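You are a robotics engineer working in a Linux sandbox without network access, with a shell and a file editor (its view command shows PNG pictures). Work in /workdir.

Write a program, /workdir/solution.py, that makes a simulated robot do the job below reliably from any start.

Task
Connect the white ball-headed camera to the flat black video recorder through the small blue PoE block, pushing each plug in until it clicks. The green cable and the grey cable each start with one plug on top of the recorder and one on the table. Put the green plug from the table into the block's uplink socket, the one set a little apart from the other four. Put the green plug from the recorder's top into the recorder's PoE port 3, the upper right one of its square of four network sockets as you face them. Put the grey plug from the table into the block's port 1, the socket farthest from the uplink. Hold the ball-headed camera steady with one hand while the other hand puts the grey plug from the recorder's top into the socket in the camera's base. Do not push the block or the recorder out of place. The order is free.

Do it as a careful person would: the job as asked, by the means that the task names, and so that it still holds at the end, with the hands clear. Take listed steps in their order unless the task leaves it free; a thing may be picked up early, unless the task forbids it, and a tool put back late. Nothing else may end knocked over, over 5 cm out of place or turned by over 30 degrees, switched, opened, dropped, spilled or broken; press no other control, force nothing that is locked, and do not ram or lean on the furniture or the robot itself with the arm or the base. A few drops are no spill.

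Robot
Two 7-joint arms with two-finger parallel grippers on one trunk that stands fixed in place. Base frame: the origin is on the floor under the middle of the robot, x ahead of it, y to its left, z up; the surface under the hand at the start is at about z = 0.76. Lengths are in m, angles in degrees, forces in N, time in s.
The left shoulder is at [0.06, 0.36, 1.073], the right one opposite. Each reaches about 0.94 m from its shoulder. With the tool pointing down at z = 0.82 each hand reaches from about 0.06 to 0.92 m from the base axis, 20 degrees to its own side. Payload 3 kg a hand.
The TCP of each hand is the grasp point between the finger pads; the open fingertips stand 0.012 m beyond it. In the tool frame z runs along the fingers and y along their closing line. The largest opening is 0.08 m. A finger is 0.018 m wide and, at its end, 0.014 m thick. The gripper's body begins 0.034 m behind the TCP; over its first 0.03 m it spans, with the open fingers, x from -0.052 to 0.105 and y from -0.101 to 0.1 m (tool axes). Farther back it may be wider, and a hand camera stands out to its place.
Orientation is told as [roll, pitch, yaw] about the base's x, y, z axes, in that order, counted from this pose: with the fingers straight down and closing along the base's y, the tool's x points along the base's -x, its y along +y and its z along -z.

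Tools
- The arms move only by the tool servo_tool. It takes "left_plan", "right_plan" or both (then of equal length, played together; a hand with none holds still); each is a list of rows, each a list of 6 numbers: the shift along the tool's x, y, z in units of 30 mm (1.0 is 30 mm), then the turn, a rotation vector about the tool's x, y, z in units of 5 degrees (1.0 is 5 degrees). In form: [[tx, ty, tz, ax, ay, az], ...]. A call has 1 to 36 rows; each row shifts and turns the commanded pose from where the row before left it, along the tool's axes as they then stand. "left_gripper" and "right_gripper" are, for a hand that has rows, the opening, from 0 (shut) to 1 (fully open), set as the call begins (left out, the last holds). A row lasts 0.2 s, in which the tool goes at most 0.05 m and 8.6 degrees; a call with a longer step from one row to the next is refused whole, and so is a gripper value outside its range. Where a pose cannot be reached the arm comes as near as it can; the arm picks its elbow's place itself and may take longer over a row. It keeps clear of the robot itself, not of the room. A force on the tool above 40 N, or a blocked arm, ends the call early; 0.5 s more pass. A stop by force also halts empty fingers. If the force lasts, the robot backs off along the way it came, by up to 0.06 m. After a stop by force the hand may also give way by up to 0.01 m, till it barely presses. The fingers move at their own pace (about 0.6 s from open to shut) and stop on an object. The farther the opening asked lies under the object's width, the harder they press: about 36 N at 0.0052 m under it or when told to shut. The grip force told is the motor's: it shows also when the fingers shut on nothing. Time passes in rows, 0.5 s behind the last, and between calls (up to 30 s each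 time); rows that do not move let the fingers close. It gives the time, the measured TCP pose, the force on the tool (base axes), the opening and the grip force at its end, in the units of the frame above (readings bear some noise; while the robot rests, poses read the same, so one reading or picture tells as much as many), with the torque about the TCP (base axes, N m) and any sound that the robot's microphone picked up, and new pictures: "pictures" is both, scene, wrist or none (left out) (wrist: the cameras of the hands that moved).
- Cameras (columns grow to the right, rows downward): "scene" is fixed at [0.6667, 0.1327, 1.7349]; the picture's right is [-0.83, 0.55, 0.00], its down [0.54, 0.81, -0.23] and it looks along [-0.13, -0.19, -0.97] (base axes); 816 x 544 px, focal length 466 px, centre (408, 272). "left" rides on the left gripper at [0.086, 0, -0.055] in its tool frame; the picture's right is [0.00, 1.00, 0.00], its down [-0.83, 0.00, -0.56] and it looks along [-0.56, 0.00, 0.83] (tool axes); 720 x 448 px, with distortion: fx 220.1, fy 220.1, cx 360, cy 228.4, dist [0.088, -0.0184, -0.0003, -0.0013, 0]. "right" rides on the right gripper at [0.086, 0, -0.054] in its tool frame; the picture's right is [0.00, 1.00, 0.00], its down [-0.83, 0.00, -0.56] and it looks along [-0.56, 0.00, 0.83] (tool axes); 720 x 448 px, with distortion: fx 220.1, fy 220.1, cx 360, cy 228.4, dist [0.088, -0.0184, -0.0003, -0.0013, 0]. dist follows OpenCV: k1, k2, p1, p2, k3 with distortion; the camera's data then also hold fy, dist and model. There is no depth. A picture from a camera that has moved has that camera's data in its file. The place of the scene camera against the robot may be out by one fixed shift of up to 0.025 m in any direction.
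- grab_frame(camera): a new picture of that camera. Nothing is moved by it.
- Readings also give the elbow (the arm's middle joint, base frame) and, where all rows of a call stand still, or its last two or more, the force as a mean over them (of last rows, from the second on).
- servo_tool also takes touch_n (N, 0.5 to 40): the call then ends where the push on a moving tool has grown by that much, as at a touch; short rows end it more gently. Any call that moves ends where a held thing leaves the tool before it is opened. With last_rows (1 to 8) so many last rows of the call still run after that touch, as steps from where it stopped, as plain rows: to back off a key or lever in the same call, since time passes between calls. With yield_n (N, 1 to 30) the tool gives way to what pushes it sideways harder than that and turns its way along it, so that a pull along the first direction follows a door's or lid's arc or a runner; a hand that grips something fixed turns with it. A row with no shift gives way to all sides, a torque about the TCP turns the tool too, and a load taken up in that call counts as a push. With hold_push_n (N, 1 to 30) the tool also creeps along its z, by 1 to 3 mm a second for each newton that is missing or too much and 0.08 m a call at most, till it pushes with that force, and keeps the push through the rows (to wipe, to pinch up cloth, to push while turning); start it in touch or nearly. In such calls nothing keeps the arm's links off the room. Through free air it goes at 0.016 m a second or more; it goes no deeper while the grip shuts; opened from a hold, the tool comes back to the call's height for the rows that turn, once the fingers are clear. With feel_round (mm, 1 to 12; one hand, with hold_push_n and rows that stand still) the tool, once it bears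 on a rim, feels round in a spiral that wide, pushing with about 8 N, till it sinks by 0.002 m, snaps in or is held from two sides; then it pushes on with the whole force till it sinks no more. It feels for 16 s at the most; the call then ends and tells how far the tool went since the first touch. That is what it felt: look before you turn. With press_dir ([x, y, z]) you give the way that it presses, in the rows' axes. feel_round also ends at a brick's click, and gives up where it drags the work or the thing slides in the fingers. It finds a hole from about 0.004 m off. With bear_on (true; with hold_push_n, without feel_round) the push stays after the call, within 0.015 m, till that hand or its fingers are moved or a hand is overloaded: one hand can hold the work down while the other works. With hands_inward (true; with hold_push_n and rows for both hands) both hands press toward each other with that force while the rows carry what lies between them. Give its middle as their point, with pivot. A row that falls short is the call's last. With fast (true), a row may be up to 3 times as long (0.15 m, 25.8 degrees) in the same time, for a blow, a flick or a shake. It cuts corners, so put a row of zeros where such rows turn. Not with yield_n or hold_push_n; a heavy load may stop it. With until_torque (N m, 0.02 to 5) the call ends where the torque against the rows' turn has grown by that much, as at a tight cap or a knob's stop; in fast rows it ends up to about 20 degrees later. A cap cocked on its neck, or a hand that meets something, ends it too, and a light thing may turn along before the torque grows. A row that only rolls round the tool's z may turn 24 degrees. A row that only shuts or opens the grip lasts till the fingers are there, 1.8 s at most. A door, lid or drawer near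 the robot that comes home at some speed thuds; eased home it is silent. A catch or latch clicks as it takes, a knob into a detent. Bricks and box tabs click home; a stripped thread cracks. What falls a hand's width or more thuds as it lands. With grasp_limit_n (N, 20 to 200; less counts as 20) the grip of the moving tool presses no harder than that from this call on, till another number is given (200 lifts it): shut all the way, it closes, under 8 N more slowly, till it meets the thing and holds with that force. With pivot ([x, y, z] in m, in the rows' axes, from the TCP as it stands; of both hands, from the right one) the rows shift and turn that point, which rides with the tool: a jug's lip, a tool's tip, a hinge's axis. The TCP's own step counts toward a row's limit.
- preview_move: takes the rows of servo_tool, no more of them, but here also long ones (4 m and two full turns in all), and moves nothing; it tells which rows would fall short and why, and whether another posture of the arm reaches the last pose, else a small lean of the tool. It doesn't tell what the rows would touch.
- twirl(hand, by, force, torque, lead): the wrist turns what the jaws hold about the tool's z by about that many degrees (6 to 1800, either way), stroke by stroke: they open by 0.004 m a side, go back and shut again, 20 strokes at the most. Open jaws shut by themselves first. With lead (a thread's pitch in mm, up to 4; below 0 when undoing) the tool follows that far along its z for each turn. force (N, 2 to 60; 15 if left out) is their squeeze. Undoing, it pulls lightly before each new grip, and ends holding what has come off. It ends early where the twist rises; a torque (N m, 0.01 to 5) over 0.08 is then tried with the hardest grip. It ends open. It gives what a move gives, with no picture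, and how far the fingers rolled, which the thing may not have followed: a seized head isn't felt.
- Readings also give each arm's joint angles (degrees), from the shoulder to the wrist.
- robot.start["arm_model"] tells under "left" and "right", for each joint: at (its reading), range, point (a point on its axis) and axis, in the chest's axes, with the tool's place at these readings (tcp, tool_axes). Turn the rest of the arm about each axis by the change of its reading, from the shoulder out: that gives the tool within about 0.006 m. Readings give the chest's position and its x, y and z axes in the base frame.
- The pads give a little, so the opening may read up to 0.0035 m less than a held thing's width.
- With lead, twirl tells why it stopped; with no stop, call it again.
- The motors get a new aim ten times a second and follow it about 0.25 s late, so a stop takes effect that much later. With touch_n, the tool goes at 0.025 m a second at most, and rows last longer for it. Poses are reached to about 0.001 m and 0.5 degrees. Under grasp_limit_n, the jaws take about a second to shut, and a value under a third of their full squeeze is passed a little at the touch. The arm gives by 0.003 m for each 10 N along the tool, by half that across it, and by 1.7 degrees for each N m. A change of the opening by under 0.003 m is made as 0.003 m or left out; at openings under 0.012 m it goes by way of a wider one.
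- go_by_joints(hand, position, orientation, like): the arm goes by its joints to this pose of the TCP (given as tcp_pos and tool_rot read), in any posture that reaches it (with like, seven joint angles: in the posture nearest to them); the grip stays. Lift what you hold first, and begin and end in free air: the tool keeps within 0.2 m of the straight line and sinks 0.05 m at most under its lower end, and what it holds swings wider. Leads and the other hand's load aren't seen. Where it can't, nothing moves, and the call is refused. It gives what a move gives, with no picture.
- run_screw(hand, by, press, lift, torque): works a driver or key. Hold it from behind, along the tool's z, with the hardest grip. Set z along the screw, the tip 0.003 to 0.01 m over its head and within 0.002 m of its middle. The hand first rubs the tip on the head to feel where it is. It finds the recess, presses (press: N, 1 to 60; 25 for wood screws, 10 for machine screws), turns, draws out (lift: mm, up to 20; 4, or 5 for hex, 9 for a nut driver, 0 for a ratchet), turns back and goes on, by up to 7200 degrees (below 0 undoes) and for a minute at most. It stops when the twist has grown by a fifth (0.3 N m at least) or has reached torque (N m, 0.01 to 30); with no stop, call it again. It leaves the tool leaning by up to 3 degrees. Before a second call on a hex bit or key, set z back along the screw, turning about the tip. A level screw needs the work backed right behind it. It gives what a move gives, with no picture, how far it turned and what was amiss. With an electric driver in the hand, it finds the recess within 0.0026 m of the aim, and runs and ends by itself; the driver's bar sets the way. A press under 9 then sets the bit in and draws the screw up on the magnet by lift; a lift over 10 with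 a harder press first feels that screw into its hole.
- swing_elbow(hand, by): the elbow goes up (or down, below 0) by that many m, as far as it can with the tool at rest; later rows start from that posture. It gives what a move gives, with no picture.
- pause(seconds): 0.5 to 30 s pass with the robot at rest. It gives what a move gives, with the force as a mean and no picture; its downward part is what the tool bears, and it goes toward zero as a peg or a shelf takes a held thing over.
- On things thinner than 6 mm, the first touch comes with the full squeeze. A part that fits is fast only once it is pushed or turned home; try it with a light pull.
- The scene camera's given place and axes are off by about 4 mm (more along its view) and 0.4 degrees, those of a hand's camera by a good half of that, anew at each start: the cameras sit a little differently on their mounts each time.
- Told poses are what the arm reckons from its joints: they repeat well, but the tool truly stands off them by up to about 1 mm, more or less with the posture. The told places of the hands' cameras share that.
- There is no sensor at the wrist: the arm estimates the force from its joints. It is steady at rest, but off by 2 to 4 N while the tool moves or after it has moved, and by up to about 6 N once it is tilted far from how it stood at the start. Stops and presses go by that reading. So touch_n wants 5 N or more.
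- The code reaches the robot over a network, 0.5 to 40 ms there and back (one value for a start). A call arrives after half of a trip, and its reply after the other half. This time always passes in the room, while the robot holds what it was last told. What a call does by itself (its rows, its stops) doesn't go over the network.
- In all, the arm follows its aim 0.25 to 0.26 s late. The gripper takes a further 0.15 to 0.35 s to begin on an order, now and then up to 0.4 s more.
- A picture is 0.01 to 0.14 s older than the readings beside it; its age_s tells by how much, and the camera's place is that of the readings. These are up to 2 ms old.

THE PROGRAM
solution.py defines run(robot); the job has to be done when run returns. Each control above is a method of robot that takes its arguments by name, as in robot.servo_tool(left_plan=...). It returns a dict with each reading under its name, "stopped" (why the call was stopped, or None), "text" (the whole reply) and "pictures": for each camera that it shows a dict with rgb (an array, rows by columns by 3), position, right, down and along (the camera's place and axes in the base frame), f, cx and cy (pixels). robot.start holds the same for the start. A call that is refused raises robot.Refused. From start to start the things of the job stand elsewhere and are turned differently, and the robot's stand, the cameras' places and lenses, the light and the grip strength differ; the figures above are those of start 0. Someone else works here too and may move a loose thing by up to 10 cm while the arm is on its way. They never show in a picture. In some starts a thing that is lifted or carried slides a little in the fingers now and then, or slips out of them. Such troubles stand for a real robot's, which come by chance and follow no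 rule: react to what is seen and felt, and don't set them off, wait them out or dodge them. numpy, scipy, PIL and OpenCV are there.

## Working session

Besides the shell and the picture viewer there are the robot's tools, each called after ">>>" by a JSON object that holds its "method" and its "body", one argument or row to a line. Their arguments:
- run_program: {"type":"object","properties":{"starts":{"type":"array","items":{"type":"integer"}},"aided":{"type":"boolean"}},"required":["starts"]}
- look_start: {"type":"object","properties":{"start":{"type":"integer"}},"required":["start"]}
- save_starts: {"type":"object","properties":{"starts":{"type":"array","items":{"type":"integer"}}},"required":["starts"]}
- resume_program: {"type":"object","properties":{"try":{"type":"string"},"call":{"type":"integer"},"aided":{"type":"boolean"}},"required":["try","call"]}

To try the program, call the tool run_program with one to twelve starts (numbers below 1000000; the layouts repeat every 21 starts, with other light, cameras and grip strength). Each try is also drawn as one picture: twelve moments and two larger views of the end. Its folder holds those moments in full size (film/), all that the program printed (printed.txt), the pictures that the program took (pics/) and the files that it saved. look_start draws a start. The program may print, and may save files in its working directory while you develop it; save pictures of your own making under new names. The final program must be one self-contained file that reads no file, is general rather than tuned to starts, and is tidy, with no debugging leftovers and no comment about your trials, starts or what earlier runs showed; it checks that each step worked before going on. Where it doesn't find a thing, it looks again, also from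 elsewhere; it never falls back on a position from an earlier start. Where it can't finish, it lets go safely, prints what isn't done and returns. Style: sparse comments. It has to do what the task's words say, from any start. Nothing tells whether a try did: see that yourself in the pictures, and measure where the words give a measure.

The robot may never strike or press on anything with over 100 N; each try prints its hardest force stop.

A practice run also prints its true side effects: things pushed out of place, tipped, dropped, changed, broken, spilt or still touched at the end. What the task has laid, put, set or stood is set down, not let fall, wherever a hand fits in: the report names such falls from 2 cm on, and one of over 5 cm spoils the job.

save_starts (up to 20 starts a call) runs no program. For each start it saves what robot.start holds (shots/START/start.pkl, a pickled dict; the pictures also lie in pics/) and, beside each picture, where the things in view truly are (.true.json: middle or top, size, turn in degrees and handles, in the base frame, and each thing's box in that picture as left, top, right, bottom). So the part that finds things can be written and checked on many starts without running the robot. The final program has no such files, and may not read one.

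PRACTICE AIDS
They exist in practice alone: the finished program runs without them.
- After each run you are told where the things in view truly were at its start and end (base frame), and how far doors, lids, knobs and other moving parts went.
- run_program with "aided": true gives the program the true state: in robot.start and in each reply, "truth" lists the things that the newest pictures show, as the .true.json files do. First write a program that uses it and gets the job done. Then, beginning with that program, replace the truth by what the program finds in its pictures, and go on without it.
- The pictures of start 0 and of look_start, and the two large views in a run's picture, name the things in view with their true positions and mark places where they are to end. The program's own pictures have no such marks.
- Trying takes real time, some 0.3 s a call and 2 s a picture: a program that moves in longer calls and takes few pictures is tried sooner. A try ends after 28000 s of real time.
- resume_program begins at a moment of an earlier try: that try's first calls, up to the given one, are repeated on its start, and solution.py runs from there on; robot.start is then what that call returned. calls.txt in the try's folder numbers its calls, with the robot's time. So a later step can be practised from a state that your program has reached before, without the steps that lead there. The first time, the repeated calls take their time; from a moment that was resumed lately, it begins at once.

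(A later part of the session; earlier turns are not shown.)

>>> {"method": "run_program", "body": {
  "starts": [220,221,222,223,224,225,226,227,228,229,230]
}}

```text
start 220: the program ran to its end; ended at 238 s after 128 calls; force stops 0; side effects: none; picture: runs/046_start220/film.png
truly, at the start (base frame, m): second green network plug middle [0.72, 0.23, 0.765], turned -90.0 degrees; poe block uplink port middle [0.843, 0.259, 0.774], turned -90.0 degrees; first green network plug middle [0.692, -0.256, 0.813], turned -55.0 degrees; third poe port middle [0.625, -0.194, 0.791], turned -55.0 degrees; second grey network plug middle [0.69, 0.34, 0.765], turned -90.0 degrees; first poe block port middle [0.843, 0.349, 0.774], turned -90.0 degrees; turret camera middle [0.635, 0.083, 0.776], turned -81.0 degrees; first grey network plug middle [0.67, -0.13, 0.812], turned -90.0 degrees; turret camera network port middle [0.591, 0.077, 0.771], turned -81.0 degrees; first green network plug latch middle [0.702, -0.248, 0.819], turned to -0.0 degrees (shut 0.0, open 8.0); first grey network plug latch middle [0.684, -0.13, 0.816], turned to -0.0 degrees (shut 0.0, open 8.0); grey network cable middle [0.559, -0.095, 0.769]; green network cable middle [0.762, -0.08, 0.789]; recorder poe adapter lead middle [0.541, 0.417, 0.765]; turret camera head middle [0.642, 0.084, 0.817], turned to -0.0 degrees (shut 0.0, open 60.0); camera adapter lead middle [0.585, 0.427, 0.771]
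truly, at the end (base frame, m): second green network plug middle [0.827, 0.259, 0.773], turned -90.0 degrees; first green network plug middle [0.611, -0.204, 0.79], turned -55.0 degrees; third poe port middle [0.625, -0.194, 0.791], turned -55.0 degrees; second grey network plug middle [0.827, 0.349, 0.773], turned -90.0 degrees; turret camera middle [0.636, 0.084, 0.776], turned -81.0 degrees; first grey network plug middle [0.575, 0.074, 0.77], turned -81.0 degrees; turret camera network port middle [0.593, 0.077, 0.771], turned -81.0 degrees; recorder poe power plug middle [0.5, 0.46, 0.765], turned 180.0 degrees; recorder poe adapter lead middle [0.541, 0.417, 0.765]; camera adapter lead middle [0.585, 0.427, 0.771]; recorder poe adapter middle [0.58, 0.574, 0.809], turned -90.0 degrees; first left outlet switch middle [0.536, 0.59, 0.801], turned to 12.0 degrees (shut -12.0, open 12.0); camera power plug middle [0.67, 0.44, 0.766], turned 180.0 degrees; second left outlet switch middle [0.676, 0.59, 0.801], turned to 12.0 degrees (shut -12.0, open 12.0); alarm input terminal block middle [0.743, -0.393, 0.791], turned -55.0 degrees; camera adapter middle [0.72, 0.578, 0.805], turned -90.0 degrees
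truly, parts that move: first green network plug latch turns from 0 (shut) to 8 (open) degrees: -0 at the start, -0 to -0 on the way, -0 at the end; first grey network plug latch turns from 0 (shut) to 8 (open) degrees: -0 at the start, -0 to 4 on the way, -0 at the end; turret camera head turns from 0 (shut) to 60 (open) degrees: -0 at the start, -0.3 to -0 on the way, -0.3 at the end; second green network plug latch turns from 0 (shut) to 8 (open) degrees: -0 at the start, -0 to -0 on the way, -0 at the end; second grey network plug latch turns from 0 (shut) to 8 (open) degrees: -0 at the start, -0 to -0 on the way, -0 at the end; first blue network plug latch turns from 0 (shut) to 8 (open) degrees: -0 at the start, -0 to -0 on the way, -0 at the end; second blue network plug latch turns from 0 (shut) to 8 (open) degrees: -0 at the start, -0 to -0 on the way, -0 at the end; first left outlet switch turns from -12 (shut) to 12 (open) degrees: 12 at the start, 12 to 12 on the way, 12 at the end

start 221: the program ran to its end; ended at 239 s after 126 calls; force stops 0; side effects: none; picture: runs/046_start221/film.png
truly, at the start (base frame, m): second green network plug middle [0.77, 0.18, 0.765], turned -90.0 degrees; poe block uplink port middle [0.893, 0.209, 0.774], turned -90.0 degrees; first green network plug middle [0.742, -0.306, 0.813], turned -55.0 degrees; third poe port middle [0.675, -0.244, 0.791], turned -55.0 degrees; second grey network plug middle [0.74, 0.29, 0.765], turned -90.0 degrees; first poe block port middle [0.893, 0.299, 0.774], turned -90.0 degrees; turret camera middle [0.66, 0.02, 0.776], turned -90.0 degrees; first grey network plug middle [0.72, -0.18, 0.812], turned -90.0 degrees; turret camera network port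 middle [0.616, 0.02, 0.771], turned -90.0 degrees; first grey network plug latch middle [0.733, -0.18, 0.816], turned to -0.0 degrees (shut 0.0, open 8.0); turret camera head middle [0.667, 0.02, 0.817], turned to -0.0 degrees (shut 0.0, open 60.0); first green network plug latch middle [0.752, -0.298, 0.818], turned to -0.0 degrees (shut 0.0, open 8.0); camera adapter lead middle [0.64, 0.373, 0.771]; recorder poe adapter lead middle [0.591, 0.367, 0.765]; grey network cable middle [0.67, 0.0, 0.768]; recorder poe power plug middle [0.55, 0.41, 0.765], turned 180.0 degrees
truly, at the end (base frame, m): second green network plug middle [0.876, 0.209, 0.773], turned -91.0 degrees; first green network plug middle [0.66, -0.254, 0.79], turned -55.0 degrees; third poe port middle [0.675, -0.244, 0.791], turned -55.0 degrees; second grey network plug middle [0.877, 0.299, 0.773], turned -91.0 degrees; turret camera middle [0.66, 0.019, 0.776], turned -90.0 degrees; first grey network plug middle [0.598, 0.019, 0.77], turned -90.0 degrees; turret camera network port middle [0.616, 0.019, 0.771], turned -90.0 degrees; recorder poe power plug middle [0.55, 0.41, 0.765], turned 180.0 degrees; first left outlet switch middle [0.586, 0.54, 0.801], turned to 12.0 degrees (shut -12.0, open 12.0); recorder poe adapter middle [0.63, 0.524, 0.809], turned -90.0 degrees; recorder poe adapter lead middle [0.591, 0.367, 0.765]; camera adapter lead middle [0.64, 0.373, 0.771]; camera power plug middle [0.72, 0.39, 0.765], turned 180.0 degrees; second left outlet switch middle [0.726, 0.54, 0.801], turned to 12.0 degrees (shut -12.0, open 12.0); camera adapter middle [0.77, 0.528, 0.805], turned -90.0 degrees; alarm input terminal block middle [0.793, -0.443, 0.791], turned -55.0 degrees
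truly, parts that move: first grey network plug latch turns from 0 (shut) to 8 (open) degrees: -0 at the start, -0 to -0 on the way, -0 at the end; turret camera head turns from 0 (shut) to 60 (open) degrees: -0 at the start, -0.2 to -0 on the way, -0.1 at the end; first green network plug latch turns from 0 (shut) to 8 (open) degrees: -0 at the start, -0 to -0 on the way, -0 at the end; second grey network plug latch turns from 0 (shut) to 8 (open) degrees: -0 at the start, -0 to -0 on the way, -0 at the end; second green network plug latch turns from 0 (shut) to 8 (open) degrees: -0 at the start, -0 to -0 on the way, -0 at the end; first blue network plug latch turns from 0 (shut) to 8 (open) degrees: -0 at the start, -0 to -0 on the way, -0 at the end; second blue network plug latch turns from 0 (shut) to 8 (open) degrees: -0 at the start, -0 to -0 on the way, -0 at the end; first left outlet switch turns from -12 (shut) to 12 (open) degrees: 12 at the start, 12 to 12 on the way, 12 at the end

start 222: the program ran to its end; ended at 240 s after 126 calls; force stops 0; side effects: none; picture: runs/046_start222/film.png
truly, at the start (base frame, m): second green network plug middle [0.82, 0.18, 0.765], turned -90.0 degrees; poe block uplink port middle [0.943, 0.209, 0.774], turned -90.0 degrees; first green network plug middle [0.792, -0.306, 0.813], turned -55.0 degrees; third poe port middle [0.725, -0.244, 0.791], turned -55.0 degrees; second grey network plug middle [0.79, 0.29, 0.765], turned -90.0 degrees; first poe block port middle [0.943, 0.299, 0.774], turned -90.0 degrees; turret camera middle [0.71, 0.02, 0.776], turned -90.0 degrees; first grey network plug middle [0.77, -0.18, 0.812], turned -90.0 degrees; turret camera network port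 middle [0.666, 0.02, 0.771], turned -90.0 degrees; camera adapter lead middle [0.69, 0.373, 0.771]; recorder poe adapter lead middle [0.641, 0.367, 0.765]; recorder poe power plug middle [0.6, 0.41, 0.765], turned 180.0 degrees; second grey network plug latch middle [0.804, 0.29, 0.77], turned to -0.0 degrees (shut 0.0, open 8.0); camera power plug middle [0.77, 0.39, 0.765], turned 180.0 degrees; turret camera head middle [0.717, 0.02, 0.817], turned to -0.0 degrees (shut 0.0, open 60.0); second green network plug latch middle [0.833, 0.18, 0.77], turned to -0.0 degrees (shut 0.0, open 8.0)
truly, at the end (base frame, m): second green network plug middle [0.926, 0.209, 0.773], turned -90.0 degrees; first green network plug middle [0.71, -0.254, 0.79], turned -55.0 degrees; third poe port middle [0.725, -0.244, 0.791], turned -55.0 degrees; second grey network plug middle [0.927, 0.299, 0.773], turned -90.0 degrees; turret camera middle [0.711, 0.02, 0.776], turned -90.0 degrees; first grey network plug middle [0.649, 0.02, 0.77], turned -90.0 degrees; turret camera network port middle [0.667, 0.02, 0.771], turned -90.0 degrees; recorder poe power plug middle [0.6, 0.41, 0.765], turned 180.0 degrees; first left outlet switch middle [0.636, 0.54, 0.801], turned to 12.0 degrees (shut -12.0, open 12.0); recorder poe adapter lead middle [0.641, 0.367, 0.765]; recorder poe adapter middle [0.68, 0.524, 0.809], turned -90.0 degrees; camera adapter lead middle [0.69, 0.373, 0.771]; camera power plug middle [0.77, 0.39, 0.765], turned 180.0 degrees; second left outlet switch middle [0.776, 0.54, 0.801], turned to 12.0 degrees (shut -12.0, open 12.0); camera lead splitter middle [0.455, -0.76, 0.765], turned -90.0 degrees; camera network lead middle [0.42, -0.78, 0.771]
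truly, parts that move: second grey network plug latch turns from 0 (shut) to 8 (open) degrees: -0 at the start, -0 to -0 on the way, -0 at the end; turret camera head turns from 0 (shut) to 60 (open) degrees: -0 at the start, -0.2 to -0 on the way, -0.1 at the end; second green network plug latch turns from 0 (shut) to 8 (open) degrees: -0 at the start, -0 to -0 on the way, -0 at the end; first grey network plug latch turns from 0 (shut) to 8 (open) degrees: -0 at the start, -0 to -0 on the way, -0 at the end; first green network plug latch turns from 0 (shut) to 8 (open) degrees: -0 at the start, -0 to -0 on the way, -0 at the end; first blue network plug latch turns from 0 (shut) to 8 (open) degrees: -0 at the start, -0 to -0 on the way, -0 at the end; second blue network plug latch turns from 0 (shut) to 8 (open) degrees: -0 at the start, -0 to -0 on the way, -0 at the end; first left outlet switch turns from -12 (shut) to 12 (open) degrees: 12 at the start, 12 to 12 on the way, 12 at the end

start 223: the program ran to its end; ended at 237 s after 126 calls; force stops 0; side effects: none; picture: runs/046_start223/film.png
truly, at the start (base frame, m): second green network plug middle [0.77, 0.28, 0.765], turned -90.0 degrees; poe block uplink port middle [0.893, 0.309, 0.774], turned -90.0 degrees; first green network plug middle [0.742, -0.206, 0.813], turned -55.0 degrees; third poe port middle [0.675, -0.144, 0.791], turned -55.0 degrees; second grey network plug middle [0.74, 0.39, 0.765], turned -90.0 degrees; first poe block port middle [0.893, 0.399, 0.774], turned -90.0 degrees; turret camera middle [0.66, 0.12, 0.776], turned -90.0 degrees; first grey network plug middle [0.72, -0.08, 0.812], turned -90.0 degrees; turret camera network port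 middle [0.616, 0.12, 0.771], turned -90.0 degrees; recorder poe adapter lead middle [0.591, 0.468, 0.765]; camera adapter lead middle [0.64, 0.473, 0.771]; recorder poe power plug middle [0.55, 0.51, 0.765], turned 180.0 degrees; camera power plug middle [0.72, 0.49, 0.765], turned 180.0 degrees; recorder poe adapter middle [0.63, 0.624, 0.809], turned -90.0 degrees; first left outlet switch middle [0.586, 0.64, 0.801], turned to 12.0 degrees (shut -12.0, open 12.0); turret camera head middle [0.667, 0.12, 0.817], turned to -0.0 degrees (shut 0.0, open 60.0)
truly, at the end (base frame, m): second green network plug middle [0.877, 0.309, 0.773], turned -89.0 degrees; first green network plug middle [0.661, -0.154, 0.79], turned -55.0 degrees; third poe port middle [0.675, -0.144, 0.791], turned -55.0 degrees; second grey network plug middle [0.876, 0.399, 0.773], turned -89.0 degrees; turret camera middle [0.661, 0.121, 0.776], turned -89.0 degrees; first grey network plug middle [0.599, 0.12, 0.77], turned -89.0 degrees; turret camera network port middle [0.617, 0.12, 0.771], turned -89.0 degrees; recorder poe power plug middle [0.55, 0.51, 0.765], turned 180.0 degrees; recorder poe adapter lead middle [0.591, 0.468, 0.765]; camera adapter lead middle [0.64, 0.473, 0.771]; first left outlet switch middle [0.586, 0.64, 0.801], turned to 12.0 degrees (shut -12.0, open 12.0); recorder poe adapter middle [0.63, 0.624, 0.809], turned -90.0 degrees; camera lead splitter middle [0.405, -0.66, 0.765], turned -90.0 degrees; camera power lead middle [0.398, -0.681, 0.766]; camera network lead middle [0.37, -0.68, 0.771]; camera power plug middle [0.72, 0.49, 0.765], turned 180.0 degrees
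truly, parts that move: first left outlet switch turns from -12 (shut) to 12 (open) degrees: 12 at the start, 12 to 12 on the way, 12 at the end; turret camera head turns from 0 (shut) to 60 (open) degrees: -0 at the start, -0.4 to -0 on the way, -0.4 at the end; first grey network plug latch turns from 0 (shut) to 8 (open) degrees: -0 at the start, -0 to -0 on the way, -0 at the end; first green network plug latch turns from 0 (shut) to 8 (open) degrees: -0 at the start, -0 to -0 on the way, -0 at the end; second green network plug latch turns from 0 (shut) to 8 (open) degrees: -0 at the start, -0 to -0 on the way, -0 at the end; second grey network plug latch turns from 0 (shut) to 8 (open) degrees: -0 at the start, -0 to -0 on the way, -0 at the end; second blue network plug latch turns from 0 (shut) to 8 (open) degrees: -0 at the start, -0 to -0 on the way, -0 at the end; first blue network plug latch turns from 0 (shut) to 8 (open) degrees: -0 at the start, -0 to -0 on the way, -0 at the end

start 224: the program ran to its end; ended at 239 s after 126 calls; force stops 0; side effects: none; picture: runs/046_start224/film.png
truly, at the start (base frame, m): second green network plug middle [0.72, 0.18, 0.765], turned -90.0 degrees; poe block uplink port middle [0.843, 0.209, 0.774], turned -90.0 degrees; first green network plug middle [0.692, -0.306, 0.813], turned -55.0 degrees; third poe port middle [0.625, -0.244, 0.791], turned -55.0 degrees; second grey network plug middle [0.69, 0.29, 0.765], turned -90.0 degrees; first poe block port middle [0.843, 0.299, 0.774], turned -90.0 degrees; turret camera middle [0.61, 0.02, 0.776], turned -90.0 degrees; first grey network plug middle [0.67, -0.18, 0.812], turned -90.0 degrees; turret camera network port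 middle [0.566, 0.02, 0.771], turned -90.0 degrees; first grey network plug latch middle [0.683, -0.18, 0.816], turned to -0.0 degrees (shut 0.0, open 8.0); first green network plug latch middle [0.702, -0.298, 0.818], turned to -0.0 degrees (shut 0.0, open 8.0); camera adapter lead middle [0.59, 0.373, 0.771]; recorder poe adapter lead middle [0.541, 0.367, 0.765]; second grey network plug latch middle [0.704, 0.29, 0.77], turned to -0.0 degrees (shut 0.0, open 8.0); turret camera head middle [0.617, 0.02, 0.817], turned to -0.0 degrees (shut 0.0, open 60.0); camera power plug middle [0.67, 0.39, 0.765], turned 180.0 degrees
truly, at the end (base frame, m): second green network plug middle [0.826, 0.209, 0.773], turned -90.0 degrees; first green network plug middle [0.611, -0.254, 0.79], turned -55.0 degrees; third poe port middle [0.625, -0.244, 0.791], turned -55.0 degrees; second grey network plug middle [0.827, 0.299, 0.773], turned -90.0 degrees; turret camera middle [0.61, 0.02, 0.776], turned -90.0 degrees; first grey network plug middle [0.548, 0.02, 0.77], turned -90.0 degrees; turret camera network port middle [0.565, 0.02, 0.771], turned -90.0 degrees; recorder poe power plug middle [0.5, 0.41, 0.765], turned 180.0 degrees; first left outlet switch middle [0.536, 0.54, 0.801], turned to 12.0 degrees (shut -12.0, open 12.0); recorder poe adapter middle [0.58, 0.524, 0.809], turned -90.0 degrees; recorder poe adapter lead middle [0.541, 0.367, 0.765]; camera adapter lead middle [0.59, 0.373, 0.771]; camera power plug middle [0.67, 0.39, 0.765], turned 180.0 degrees; second left outlet switch middle [0.676, 0.54, 0.801], turned to 12.0 degrees (shut -12.0, open 12.0); camera adapter middle [0.72, 0.528, 0.805], turned -90.0 degrees; alarm input terminal block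 middle [0.743, -0.443, 0.791], turned -55.0 degrees
truly, parts that move: first grey network plug latch turns from 0 (shut) to 8 (open) degrees: -0 at the start, -0 to 3.6 on the way, -0 at the end; first green network plug latch turns from 0 (shut) to 8 (open) degrees: -0 at the start, -0 to -0 on the way, -0 at the end; second grey network plug latch turns from 0 (shut) to 8 (open) degrees: -0 at the start, -0 to -0 on the way, -0 at the end; turret camera head turns from 0 (shut) to 60 (open) degrees: -0 at the start, -0.1 to -0 on the way, -0.1 at the end; second green network plug latch turns from 0 (shut) to 8 (open) degrees: -0 at the start, -0 to -0 on the way, -0 at the end; first blue network plug latch turns from 0 (shut) to 8 (open) degrees: -0 at the start, -0 to -0 on the way, -0 at the end; second blue network plug latch turns from 0 (shut) to 8 (open) degrees: -0 at the start, -0 to -0 on the way, -0 at the end; second left outlet switch turns from -12 (shut) to 12 (open) degrees: 12 at the start, 12 to 12 on the way, 12 at the end

start 225: the program ran to its end; ended at 277 s after 142 calls; force stops 0; side effects: none; picture: runs/046_start225/film.png
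truly, at the start (base frame, m): second green network plug middle [0.77, 0.28, 0.765], turned -90.0 degrees; poe block uplink port middle [0.893, 0.309, 0.774], turned -90.0 degrees; first green network plug middle [0.742, -0.206, 0.813], turned -55.0 degrees; second grey network plug middle [0.74, 0.39, 0.765], turned -90.0 degrees; first poe block port middle [0.893, 0.399, 0.774], turned -90.0 degrees; turret camera middle [0.66, 0.12, 0.776], turned -90.0 degrees; first grey network plug middle [0.72, -0.08, 0.812], turned -90.0 degrees; turret camera network port middle [0.616, 0.12, 0.771], turned -90.0 degrees; turret camera head middle [0.667, 0.12, 0.817], turned to -0.0 degrees (shut 0.0, open 60.0); recorder poe adapter lead middle [0.591, 0.467, 0.765]; first green network plug latch middle [0.752, -0.198, 0.818], turned to -0.0 degrees (shut 0.0, open 8.0); recorder poe power plug middle [0.55, 0.51, 0.765], turned 180.0 degrees; camera adapter lead middle [0.64, 0.473, 0.771]; grey network cable middle [0.67, 0.1, 0.768]; green network cable middle [0.809, -0.028, 0.79]; second grey network plug latch middle [0.754, 0.39, 0.77], turned to -0.0 degrees (shut 0.0, open 8.0)
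truly, at the end (base frame, m): second green network plug middle [0.876, 0.308, 0.773], turned -90.0 degrees; poe block uplink port middle [0.894, 0.308, 0.774], turned -90.0 degrees; first green network plug middle [0.661, -0.154, 0.79], turned -55.0 degrees; third poe port middle [0.675, -0.144, 0.791], turned -55.0 degrees; second grey network plug middle [0.876, 0.398, 0.773], turned -90.0 degrees; first poe block port middle [0.894, 0.398, 0.774], turned -90.0 degrees; turret camera middle [0.66, 0.12, 0.776], turned -90.0 degrees; first grey network plug middle [0.598, 0.12, 0.77], turned -90.0 degrees; turret camera network port middle [0.616, 0.12, 0.771], turned -90.0 degrees; recorder poe adapter lead middle [0.591, 0.467, 0.765]; camera adapter lead middle [0.64, 0.473, 0.771]; camera lead splitter middle [0.405, -0.66, 0.765], turned -90.0 degrees; camera power lead middle [0.398, -0.681, 0.766]; camera network lead middle [0.37, -0.68, 0.771]; camera power socket middle [0.32, -0.68, 0.767], turned -90.0 degrees; recorder power plug middle [0.75, -0.54, 0.765], turned 0.0 degrees
truly, parts that move: turret camera head turns from 0 (shut) to 60 (open) degrees: -0 at the start, -0 to -0 on the way, 0 at the end; first green network plug latch turns from 0 (shut) to 8 (open) degrees: -0 at the start, -0 to -0 on the way, -0 at the end; second grey network plug latch turns from 0 (shut) to 8 (open) degrees: -0 at the start, -0 to -0 on the way, -0 at the end; second green network plug latch turns from 0 (shut) to 8 (open) degrees: -0 at the start, -0 to -0 on the way, -0 at the end; first blue network plug latch turns from 0 (shut) to 8 (open) degrees: -0 at the start, -0 to -0 on the way, -0 at the end; second blue network plug latch turns from 0 (shut)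 to 8 (open) degrees: -0 at the start, -0 to -0 on the way, -0 at the end; first grey network plug latch turns from 0 (shut) to 8 (open) degrees: -0 at the start, -0 to -0 on the way, -0 at the end; recorder power switch turns from -12 (shut) to 12 (open) degrees: -12 at the start, -12 to -12 on the way, -12 at the end
Trouble with the green plug from the table in the block's uplink: the plug slipped out of the fingers.

start 226: the program ran to its end; ended at 236 s after 126 calls; force stops 0; side effects: none; picture: runs/046_start226/film.png
truly, at the start (base frame, m): second green network plug middle [0.72, 0.18, 0.765], turned -90.0 degrees; poe block uplink port middle [0.843, 0.209, 0.774], turned -90.0 degrees; first green network plug middle [0.692, -0.306, 0.813], turned -55.0 degrees; third poe port middle [0.625, -0.244, 0.791], turned -55.0 degrees; second grey network plug middle [0.69, 0.29, 0.765], turned -90.0 degrees; first poe block port middle [0.843, 0.299, 0.774], turned -90.0 degrees; turret camera middle [0.61, 0.02, 0.776], turned -90.0 degrees; first grey network plug middle [0.67, -0.18, 0.812], turned -90.0 degrees; turret camera network port middle [0.566, 0.02, 0.771], turned -90.0 degrees; first grey network plug latch middle [0.684, -0.18, 0.816], turned to -0.0 degrees (shut 0.0, open 8.0); first green network plug latch middle [0.702, -0.298, 0.818], turned to -0.0 degrees (shut 0.0, open 8.0); recorder poe adapter lead middle [0.541, 0.368, 0.765]; camera adapter lead middle [0.59, 0.373, 0.771]; turret camera head middle [0.617, 0.02, 0.817], turned to -0.0 degrees (shut 0.0, open 60.0); recorder poe power plug middle [0.5, 0.41, 0.765], turned 180.0 degrees; second grey network plug latch middle [0.704, 0.29,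 0.77], turned to -0.0 degrees (shut 0.0, open 8.0)
truly, at the end (base frame, m): second green network plug middle [0.827, 0.209, 0.773], turned -90.0 degrees; poe block uplink port middle [0.845, 0.209, 0.774], turned -90.0 degrees; first green network plug middle [0.611, -0.254, 0.79], turned -55.0 degrees; third poe port middle [0.625, -0.244, 0.791], turned -55.0 degrees; second grey network plug middle [0.827, 0.299, 0.773], turned -90.0 degrees; turret camera middle [0.61, 0.019, 0.776], turned -90.0 degrees; first grey network plug middle [0.548, 0.019, 0.77], turned -90.0 degrees; turret camera network port middle [0.566, 0.019, 0.771], turned -90.0 degrees; recorder poe power plug middle [0.5, 0.41, 0.765], turned 180.0 degrees; first left outlet switch middle [0.536, 0.54, 0.801], turned to 12.0 degrees (shut -12.0, open 12.0); recorder poe adapter middle [0.58, 0.524, 0.809], turned -90.0 degrees; recorder poe adapter lead middle [0.541, 0.368, 0.765]; camera adapter lead middle [0.59, 0.373, 0.771]; camera power plug middle [0.67, 0.39, 0.765], turned 180.0 degrees; second left outlet switch middle [0.676, 0.54, 0.801], turned to 12.0 degrees (shut -12.0, open 12.0); camera adapter middle [0.72, 0.528, 0.805], turned -90.0 degrees
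truly, parts that move: first grey network plug latch turns from 0 (shut) to 8 (open) degrees: -0 at the start, -0 to -0 on the way, -0 at the end; first green network plug latch turns from 0 (shut) to 8 (open) degrees: -0 at the start, -0 to -0 on the way, -0 at the end; turret camera head turns from 0 (shut) to 60 (open) degrees: -0 at the start, -0.4 to -0 on the way, -0.4 at the end; second grey network plug latch turns from 0 (shut) to 8 (open) degrees: -0 at the start, -0 to -0 on the way, -0 at the end; second green network plug latch turns from 0 (shut) to 8 (open) degrees: -0 at the start, -0 to -0 on the way, -0 at the end; first blue network plug latch turns from 0 (shut) to 8 (open) degrees: -0 at the start, -0 to -0 on the way, -0 at the end; second blue network plug latch turns from 0 (shut) to 8 (open) degrees: -0 at the start, -0 to -0 on the way, -0 at the end; second left outlet switch turns from -12 (shut) to 12 (open) degrees: 12 at the start, 12 to 12 on the way, 12 at the end

start 227: the program ran to its end; ended at 237 s after 126 calls; force stops 0; side effects: none; picture: runs/046_start227/film.png
truly, at the start (base frame, m): second green network plug middle [0.72, 0.18, 0.765], turned -90.0 degrees; poe block uplink port middle [0.843, 0.209, 0.774], turned -90.0 degrees; first green network plug middle [0.692, -0.306, 0.813], turned -55.0 degrees; third poe port middle [0.625, -0.244, 0.791], turned -55.0 degrees; second grey network plug middle [0.69, 0.29, 0.765], turned -90.0 degrees; first poe block port middle [0.843, 0.299, 0.774], turned -90.0 degrees; turret camera middle [0.61, 0.02, 0.776], turned -90.0 degrees; first grey network plug middle [0.67, -0.18, 0.812], turned -90.0 degrees; first green network plug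 latch middle [0.702, -0.298, 0.818], turned to -0.0 degrees (shut 0.0, open 8.0); first grey network plug latch middle [0.683, -0.18, 0.816], turned to -0.0 degrees (shut 0.0, open 8.0); camera adapter lead middle [0.59, 0.373, 0.771]; second grey network plug latch middle [0.704, 0.29, 0.77], turned to -0.0 degrees (shut 0.0, open 8.0); recorder poe adapter lead middle [0.541, 0.367, 0.765]; camera power plug middle [0.67, 0.39, 0.765], turned 180.0 degrees; green network cable middle [0.759, -0.128, 0.79]; video recorder middle [0.804, -0.276, 0.783], turned -55.0 degrees
truly, at the end (base frame, m): second green network plug middle [0.826, 0.208, 0.773], turned -90.0 degrees; poe block uplink port middle [0.844, 0.209, 0.774], turned -90.0 degrees; first green network plug middle [0.611, -0.254, 0.79], turned -55.0 degrees; third poe port middle [0.625, -0.244, 0.791], turned -55.0 degrees; second grey network plug middle [0.826, 0.298, 0.773], turned -90.0 degrees; first poe block port middle [0.843, 0.299, 0.774], turned -90.0 degrees; turret camera middle [0.61, 0.02, 0.776], turned -90.0 degrees; first grey network plug middle [0.548, 0.02, 0.77], turned -90.0 degrees; turret camera network port middle [0.566, 0.02, 0.771], turned -90.0 degrees; recorder poe power plug middle [0.5, 0.41, 0.765], turned 180.0 degrees; first left outlet switch middle [0.536, 0.54, 0.801], turned to 12.0 degrees (shut -12.0, open 12.0); recorder poe adapter middle [0.58, 0.524, 0.809], turned -90.0 degrees; recorder poe adapter lead middle [0.541, 0.367, 0.765]; camera adapter lead middle [0.59, 0.373, 0.771]; camera power plug middle [0.67, 0.39, 0.765], turned 180.0 degrees; alarm input terminal block middle [0.743, -0.443, 0.791], turned -55.0 degrees
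truly, parts that move: first green network plug latch turns from 0 (shut) to 8 (open) degrees: -0 at the start, -0 to -0 on the way, -0 at the end; first grey network plug latch turns from 0 (shut) to 8 (open) degrees: -0 at the start, -0 to -0 on the way, -0 at the end; second grey network plug latch turns from 0 (shut) to 8 (open) degrees: -0 at the start, -0 to -0 on the way, -0 at the end; second green network plug latch turns from 0 (shut) to 8 (open) degrees: -0 at the start, -0 to -0 on the way, -0 at the end; turret camera head turns from 0 (shut) to 60 (open) degrees: -0 at the start, -0.1 to -0 on the way, -0.1 at the end; first blue network plug latch turns from 0 (shut) to 8 (open) degrees: -0 at the start, -0 to -0 on the way, -0 at the end; second blue network plug latch turns from 0 (shut) to 8 (open) degrees: -0 at the start, -0 to -0 on the way, -0 at the end; first left outlet switch turns from -12 (shut) to 12 (open) degrees: 12 at the start, 12 to 12 on the way, 12 at the end

start 228: the program ran to its end; ended at 236 s after 127 calls; force stops 0; side effects: none; picture: runs/046_start228/film.png
truly, at the start (base frame, m): second green network plug middle [0.72, 0.18, 0.765], turned -90.0 degrees; poe block uplink port middle [0.843, 0.209, 0.774], turned -90.0 degrees; first green network plug middle [0.692, -0.306, 0.813], turned -55.0 degrees; second grey network plug middle [0.69, 0.29, 0.765], turned -90.0 degrees; first poe block port middle [0.843, 0.299, 0.774], turned -90.0 degrees; turret camera middle [0.61, 0.02, 0.776], turned -90.0 degrees; first grey network plug middle [0.67, -0.18, 0.812], turned -90.0 degrees; first grey network plug latch middle [0.683, -0.18, 0.816], turned to -0.0 degrees (shut 0.0,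 open 8.0); first green network plug latch middle [0.702, -0.298, 0.818], turned to -0.0 degrees (shut 0.0, open 8.0); green network cable middle [0.759, -0.128, 0.79]; second grey network plug latch middle [0.704, 0.29, 0.77], turned to -0.0 degrees (shut 0.0, open 8.0); turret camera head middle [0.617, 0.02, 0.817], turned to -0.0 degrees (shut 0.0, open 60.0); camera adapter lead middle [0.59, 0.373, 0.771]; video recorder middle [0.804, -0.276, 0.783], turned -55.0 degrees; second green network plug latch middle [0.733, 0.18, 0.77], turned to -0.0 degrees (shut 0.0, open 8.0); camera power plug middle [0.67, 0.39, 0.765], turned 180.0 degrees
truly, at the end (base frame, m): second green network plug middle [0.826, 0.209, 0.773], turned -90.0 degrees; poe block uplink port middle [0.844, 0.209, 0.774], turned -90.0 degrees; first green network plug middle [0.61, -0.254, 0.79], turned -55.0 degrees; third poe port middle [0.625, -0.244, 0.791], turned -55.0 degrees; second grey network plug middle [0.826, 0.299, 0.773], turned -90.0 degrees; turret camera middle [0.611, 0.02, 0.776], turned -90.0 degrees; first grey network plug middle [0.549, 0.02, 0.77], turned -90.0 degrees; recorder poe power plug middle [0.5, 0.41, 0.765], turned 180.0 degrees; first left outlet switch middle [0.536, 0.54, 0.801], turned to 12.0 degrees (shut -12.0, open 12.0); recorder poe adapter middle [0.58, 0.524, 0.809], turned -90.0 degrees; recorder poe adapter lead middle [0.541, 0.367, 0.765]; camera adapter lead middle [0.59, 0.373, 0.771]; camera power plug middle [0.67, 0.39, 0.765], turned 180.0 degrees; second left outlet switch middle [0.676, 0.54, 0.801], turned to 12.0 degrees (shut -12.0, open 12.0); camera adapter middle [0.72, 0.528, 0.805], turned -90.0 degrees; alarm input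 terminal block middle [0.743, -0.443, 0.791], turned -55.0 degrees
truly, parts that move: first grey network plug latch turns from 0 (shut) to 8 (open) degrees: -0 at the start, -0 to 2.5 on the way, -0 at the end; first green network plug latch turns from 0 (shut) to 8 (open) degrees: -0 at the start, -0 to -0 on the way, -0 at the end; second grey network plug latch turns from 0 (shut) to 8 (open) degrees: -0 at the start, -0 to -0 on the way, -0 at the end; turret camera head turns from 0 (shut) to 60 (open) degrees: -0 at the start, -0 to 0.1 on the way, 0.1 at the end; second green network plug latch turns from 0 (shut) to 8 (open) degrees: -0 at the start, -0 to -0 on the way, -0 at the end; first blue network plug latch turns from 0 (shut) to 8 (open) degrees: -0 at the start, -0 to -0 on the way, -0 at the end; second blue network plug latch turns from 0 (shut) to 8 (open) degrees: -0 at the start, -0 to -0 on the way, -0 at the end; first left outlet switch turns from -12 (shut) to 12 (open) degrees: 12 at the start, 12 to 12 on the way, 12 at the end

start 229: the program ran to its end; ended at 238 s after 126 calls; force stops 0; side effects: none; picture: runs/046_start229/film.png
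truly, at the start (base frame, m): second green network plug middle [0.72, 0.18, 0.765], turned -90.0 degrees; poe block uplink port middle [0.843, 0.209, 0.774], turned -90.0 degrees; first green network plug middle [0.692, -0.306, 0.813], turned -55.0 degrees; third poe port middle [0.625, -0.244, 0.791], turned -55.0 degrees; second grey network plug middle [0.69, 0.29, 0.765], turned -90.0 degrees; first poe block port middle [0.843, 0.299, 0.774], turned -90.0 degrees; turret camera middle [0.61, 0.02, 0.776], turned -90.0 degrees; first grey network plug middle [0.67, -0.18, 0.812], turned -90.0 degrees; turret camera network port middle [0.566, 0.02, 0.771], turned -90.0 degrees; first grey network plug latch middle [0.683, -0.18, 0.816], turned to -0.0 degrees (shut 0.0, open 8.0); first green network plug latch middle [0.702, -0.298, 0.818], turned to -0.0 degrees (shut 0.0, open 8.0); turret camera head middle [0.617, 0.02, 0.817], turned to -0.0 degrees (shut 0.0, open 60.0); recorder poe adapter lead middle [0.541, 0.367, 0.765]; grey network cable middle [0.62, 0.0, 0.768]; camera adapter lead middle [0.59, 0.373, 0.771]; green network cable middle [0.759, -0.128, 0.79]
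truly, at the end (base frame, m): second green network plug middle [0.825, 0.209, 0.773], turned -90.0 degrees; first green network plug middle [0.611, -0.254, 0.79], turned -55.0 degrees; third poe port middle [0.625, -0.244, 0.791], turned -55.0 degrees; second grey network plug middle [0.825, 0.299, 0.773], turned -90.0 degrees; first poe block port middle [0.843, 0.299, 0.774], turned -90.0 degrees; turret camera middle [0.61, 0.02, 0.776], turned -89.0 degrees; first grey network plug middle [0.548, 0.019, 0.77], turned -89.0 degrees; turret camera network port middle [0.565, 0.019, 0.771], turned -89.0 degrees; recorder poe power plug middle [0.5, 0.41, 0.765], turned 180.0 degrees; first left outlet switch middle [0.536, 0.54, 0.801], turned to 12.0 degrees (shut -12.0, open 12.0); recorder poe adapter middle [0.58, 0.524, 0.809], turned -90.0 degrees; recorder poe adapter lead middle [0.541, 0.367, 0.765]; camera adapter lead middle [0.59, 0.373, 0.771]; camera power plug middle [0.67, 0.39, 0.765], turned 180.0 degrees; second left outlet switch middle [0.676, 0.54, 0.801], turned to 12.0 degrees (shut -12.0, open 12.0); camera adapter middle [0.72, 0.528, 0.805], turned -90.0 degrees
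truly, parts that move: first grey network plug latch turns from 0 (shut) to 8 (open) degrees: -0 at the start, -0 to -0 on the way, -0 at the end; first green network plug latch turns from 0 (shut) to 8 (open) degrees: -0 at the start, -0 to -0 on the way, -0 at the end; turret camera head turns from 0 (shut) to 60 (open) degrees: -0 at the start, -0.5 to -0 on the way, -0.5 at the end; second green network plug latch turns from 0 (shut) to 8 (open) degrees: -0 at the start, -0 to -0 on the way, -0 at the end; second grey network plug latch turns from 0 (shut) to 8 (open) degrees: -0 at the start, -0 to -0 on the way, -0 at the end; first blue network plug latch turns from 0 (shut) to 8 (open) degrees: -0 at the start, -0 to -0 on the way, -0 at the end; second blue network plug latch turns from 0 (shut) to 8 (open) degrees: -0 at the start, -0 to -0 on the way, -0 at the end; second left outlet switch turns from -12 (shut) to 12 (open) degrees: 12 at the start, 12 to 12 on the way, 12 at the end

start 230: the program ran to its end; ended at 250 s after 136 calls; force stops 0; side effects: none; picture: runs/046_start230/film.png
truly, at the start (base frame, m): second green network plug middle [0.72, 0.18, 0.765], turned -90.0 degrees; poe block uplink port middle [0.843, 0.209, 0.774], turned -90.0 degrees; first green network plug middle [0.692, -0.306, 0.813], turned -55.0 degrees; second grey network plug middle [0.69, 0.29, 0.765], turned -90.0 degrees; first poe block port middle [0.843, 0.299, 0.774], turned -90.0 degrees; turret camera middle [0.61, 0.02, 0.776], turned -90.0 degrees; first grey network plug middle [0.67, -0.18, 0.812], turned -90.0 degrees; turret camera network port middle [0.566, 0.02, 0.771], turned -90.0 degrees; recorder poe adapter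 lead middle [0.541, 0.367, 0.765]; camera adapter lead middle [0.59, 0.373, 0.771]; recorder poe power plug middle [0.5, 0.41, 0.765], turned 180.0 degrees; first grey network plug latch middle [0.683, -0.18, 0.816], turned to -0.0 degrees (shut 0.0, open 8.0); recorder poe adapter middle [0.58, 0.524, 0.809], turned -90.0 degrees; first green network plug latch middle [0.702, -0.298, 0.818], turned to -0.0 degrees (shut 0.0, open 8.0); camera power plug middle [0.67, 0.39, 0.765], turned 180.0 degrees; second grey network plug latch middle [0.704, 0.29, 0.77], turned to -0.0 degrees (shut 0.0, open 8.0)
truly, at the end (base frame, m): second green network plug middle [0.826, 0.209, 0.773], turned -90.0 degrees; first green network plug middle [0.61, -0.254, 0.79], turned -55.0 degrees; third poe port middle [0.625, -0.244, 0.791], turned -55.0 degrees; second grey network plug middle [0.826, 0.299, 0.773], turned -90.0 degrees; turret camera middle [0.61, 0.019, 0.776], turned -90.0 degrees; first grey network plug middle [0.548, 0.019, 0.77], turned -90.0 degrees; turret camera network port middle [0.566, 0.019, 0.771], turned -90.0 degrees; recorder poe power plug middle [0.5, 0.41, 0.765], turned 180.0 degrees; first left outlet switch middle [0.536, 0.54, 0.801], turned to 12.0 degrees (shut -12.0, open 12.0); recorder poe adapter middle [0.58, 0.524, 0.809], turned -90.0 degrees; recorder poe adapter lead middle [0.541, 0.367, 0.765]; camera adapter lead middle [0.59, 0.373, 0.771]; camera power plug middle [0.67, 0.39, 0.765], turned 180.0 degrees; alarm input terminal block middle [0.743, -0.443, 0.791], turned -55.0 degrees; alarm output terminal block middle [0.743, -0.443, 0.777], turned -55.0 degrees; recorder power plug middle [0.7, -0.64, 0.765], turned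 0.0 degrees
truly, parts that move: first grey network plug latch turns from 0 (shut) to 8 (open) degrees: -0 at the start, -0 to -0 on the way, -0 at the end; first green network plug latch turns from 0 (shut) to 8 (open) degrees: -0 at the start, -0 to 4.7 on the way, -0 at the end; second grey network plug latch turns from 0 (shut) to 8 (open) degrees: -0 at the start, -0 to -0 on the way, -0 at the end; turret camera head turns from 0 (shut) to 60 (open) degrees: -0 at the start, -0.3 to -0 on the way, -0.3 at the end; second green network plug latch turns from 0 (shut) to 8 (open) degrees: -0 at the start, -0 to -0 on the way, -0 at the end; first blue network plug latch turns from 0 (shut) to 8 (open) degrees: -0 at the start, -0 to -0 on the way, -0 at the end; second blue network plug latch turns from 0 (shut) to 8 (open) degrees: -0 at the start, -0 to -0 on the way, -0 at the end; first left outlet switch turns from -12 (shut) to 12 (open) degrees: 12 at the start, 12 to 12 on the way, 12 at the end
```

```bash
cd /workdir; cmp solution.py dev/final2.py && echo same; ls runs | tail -12; for d in runs/046_*; do echo "$d: $(cat $d/printed.txt | tr '\n' ' ' | cut -c1-200)"; done; ls runs/046_start225; for d in runs/046_*; do echo -n "$(grep -c snap $d/calls.txt) "; done; head -5 runs/046_start225/calls.txt | cut -c1-200
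```

```text
same
045_start166
046_start220
046_start221
046_start222
046_start223
046_start224
046_start225
046_start226
046_start227
046_start228
046_start229
046_start230
runs/046_start220: 
runs/046_start221: 
runs/046_start222: 
runs/046_start223: 
runs/046_start224: 
runs/046_start225: Trouble with the green plug from the table in the block's uplink: the plug slipped out of the fingers. 
runs/046_start226: 
runs/046_start227: 
runs/046_start228: 
runs/046_start229: 
runs/046_start230: 
calls.txt
film
film.png
pics
printed.txt
solution.py
0 0 0 0 0 0 0 0 0 0 0 1 3.3 s servo_tool
2 5.9 s servo_tool
3 5.9 s grab_frame
4 6.0 s grab_frame
5 14.4 s servo_tool
```

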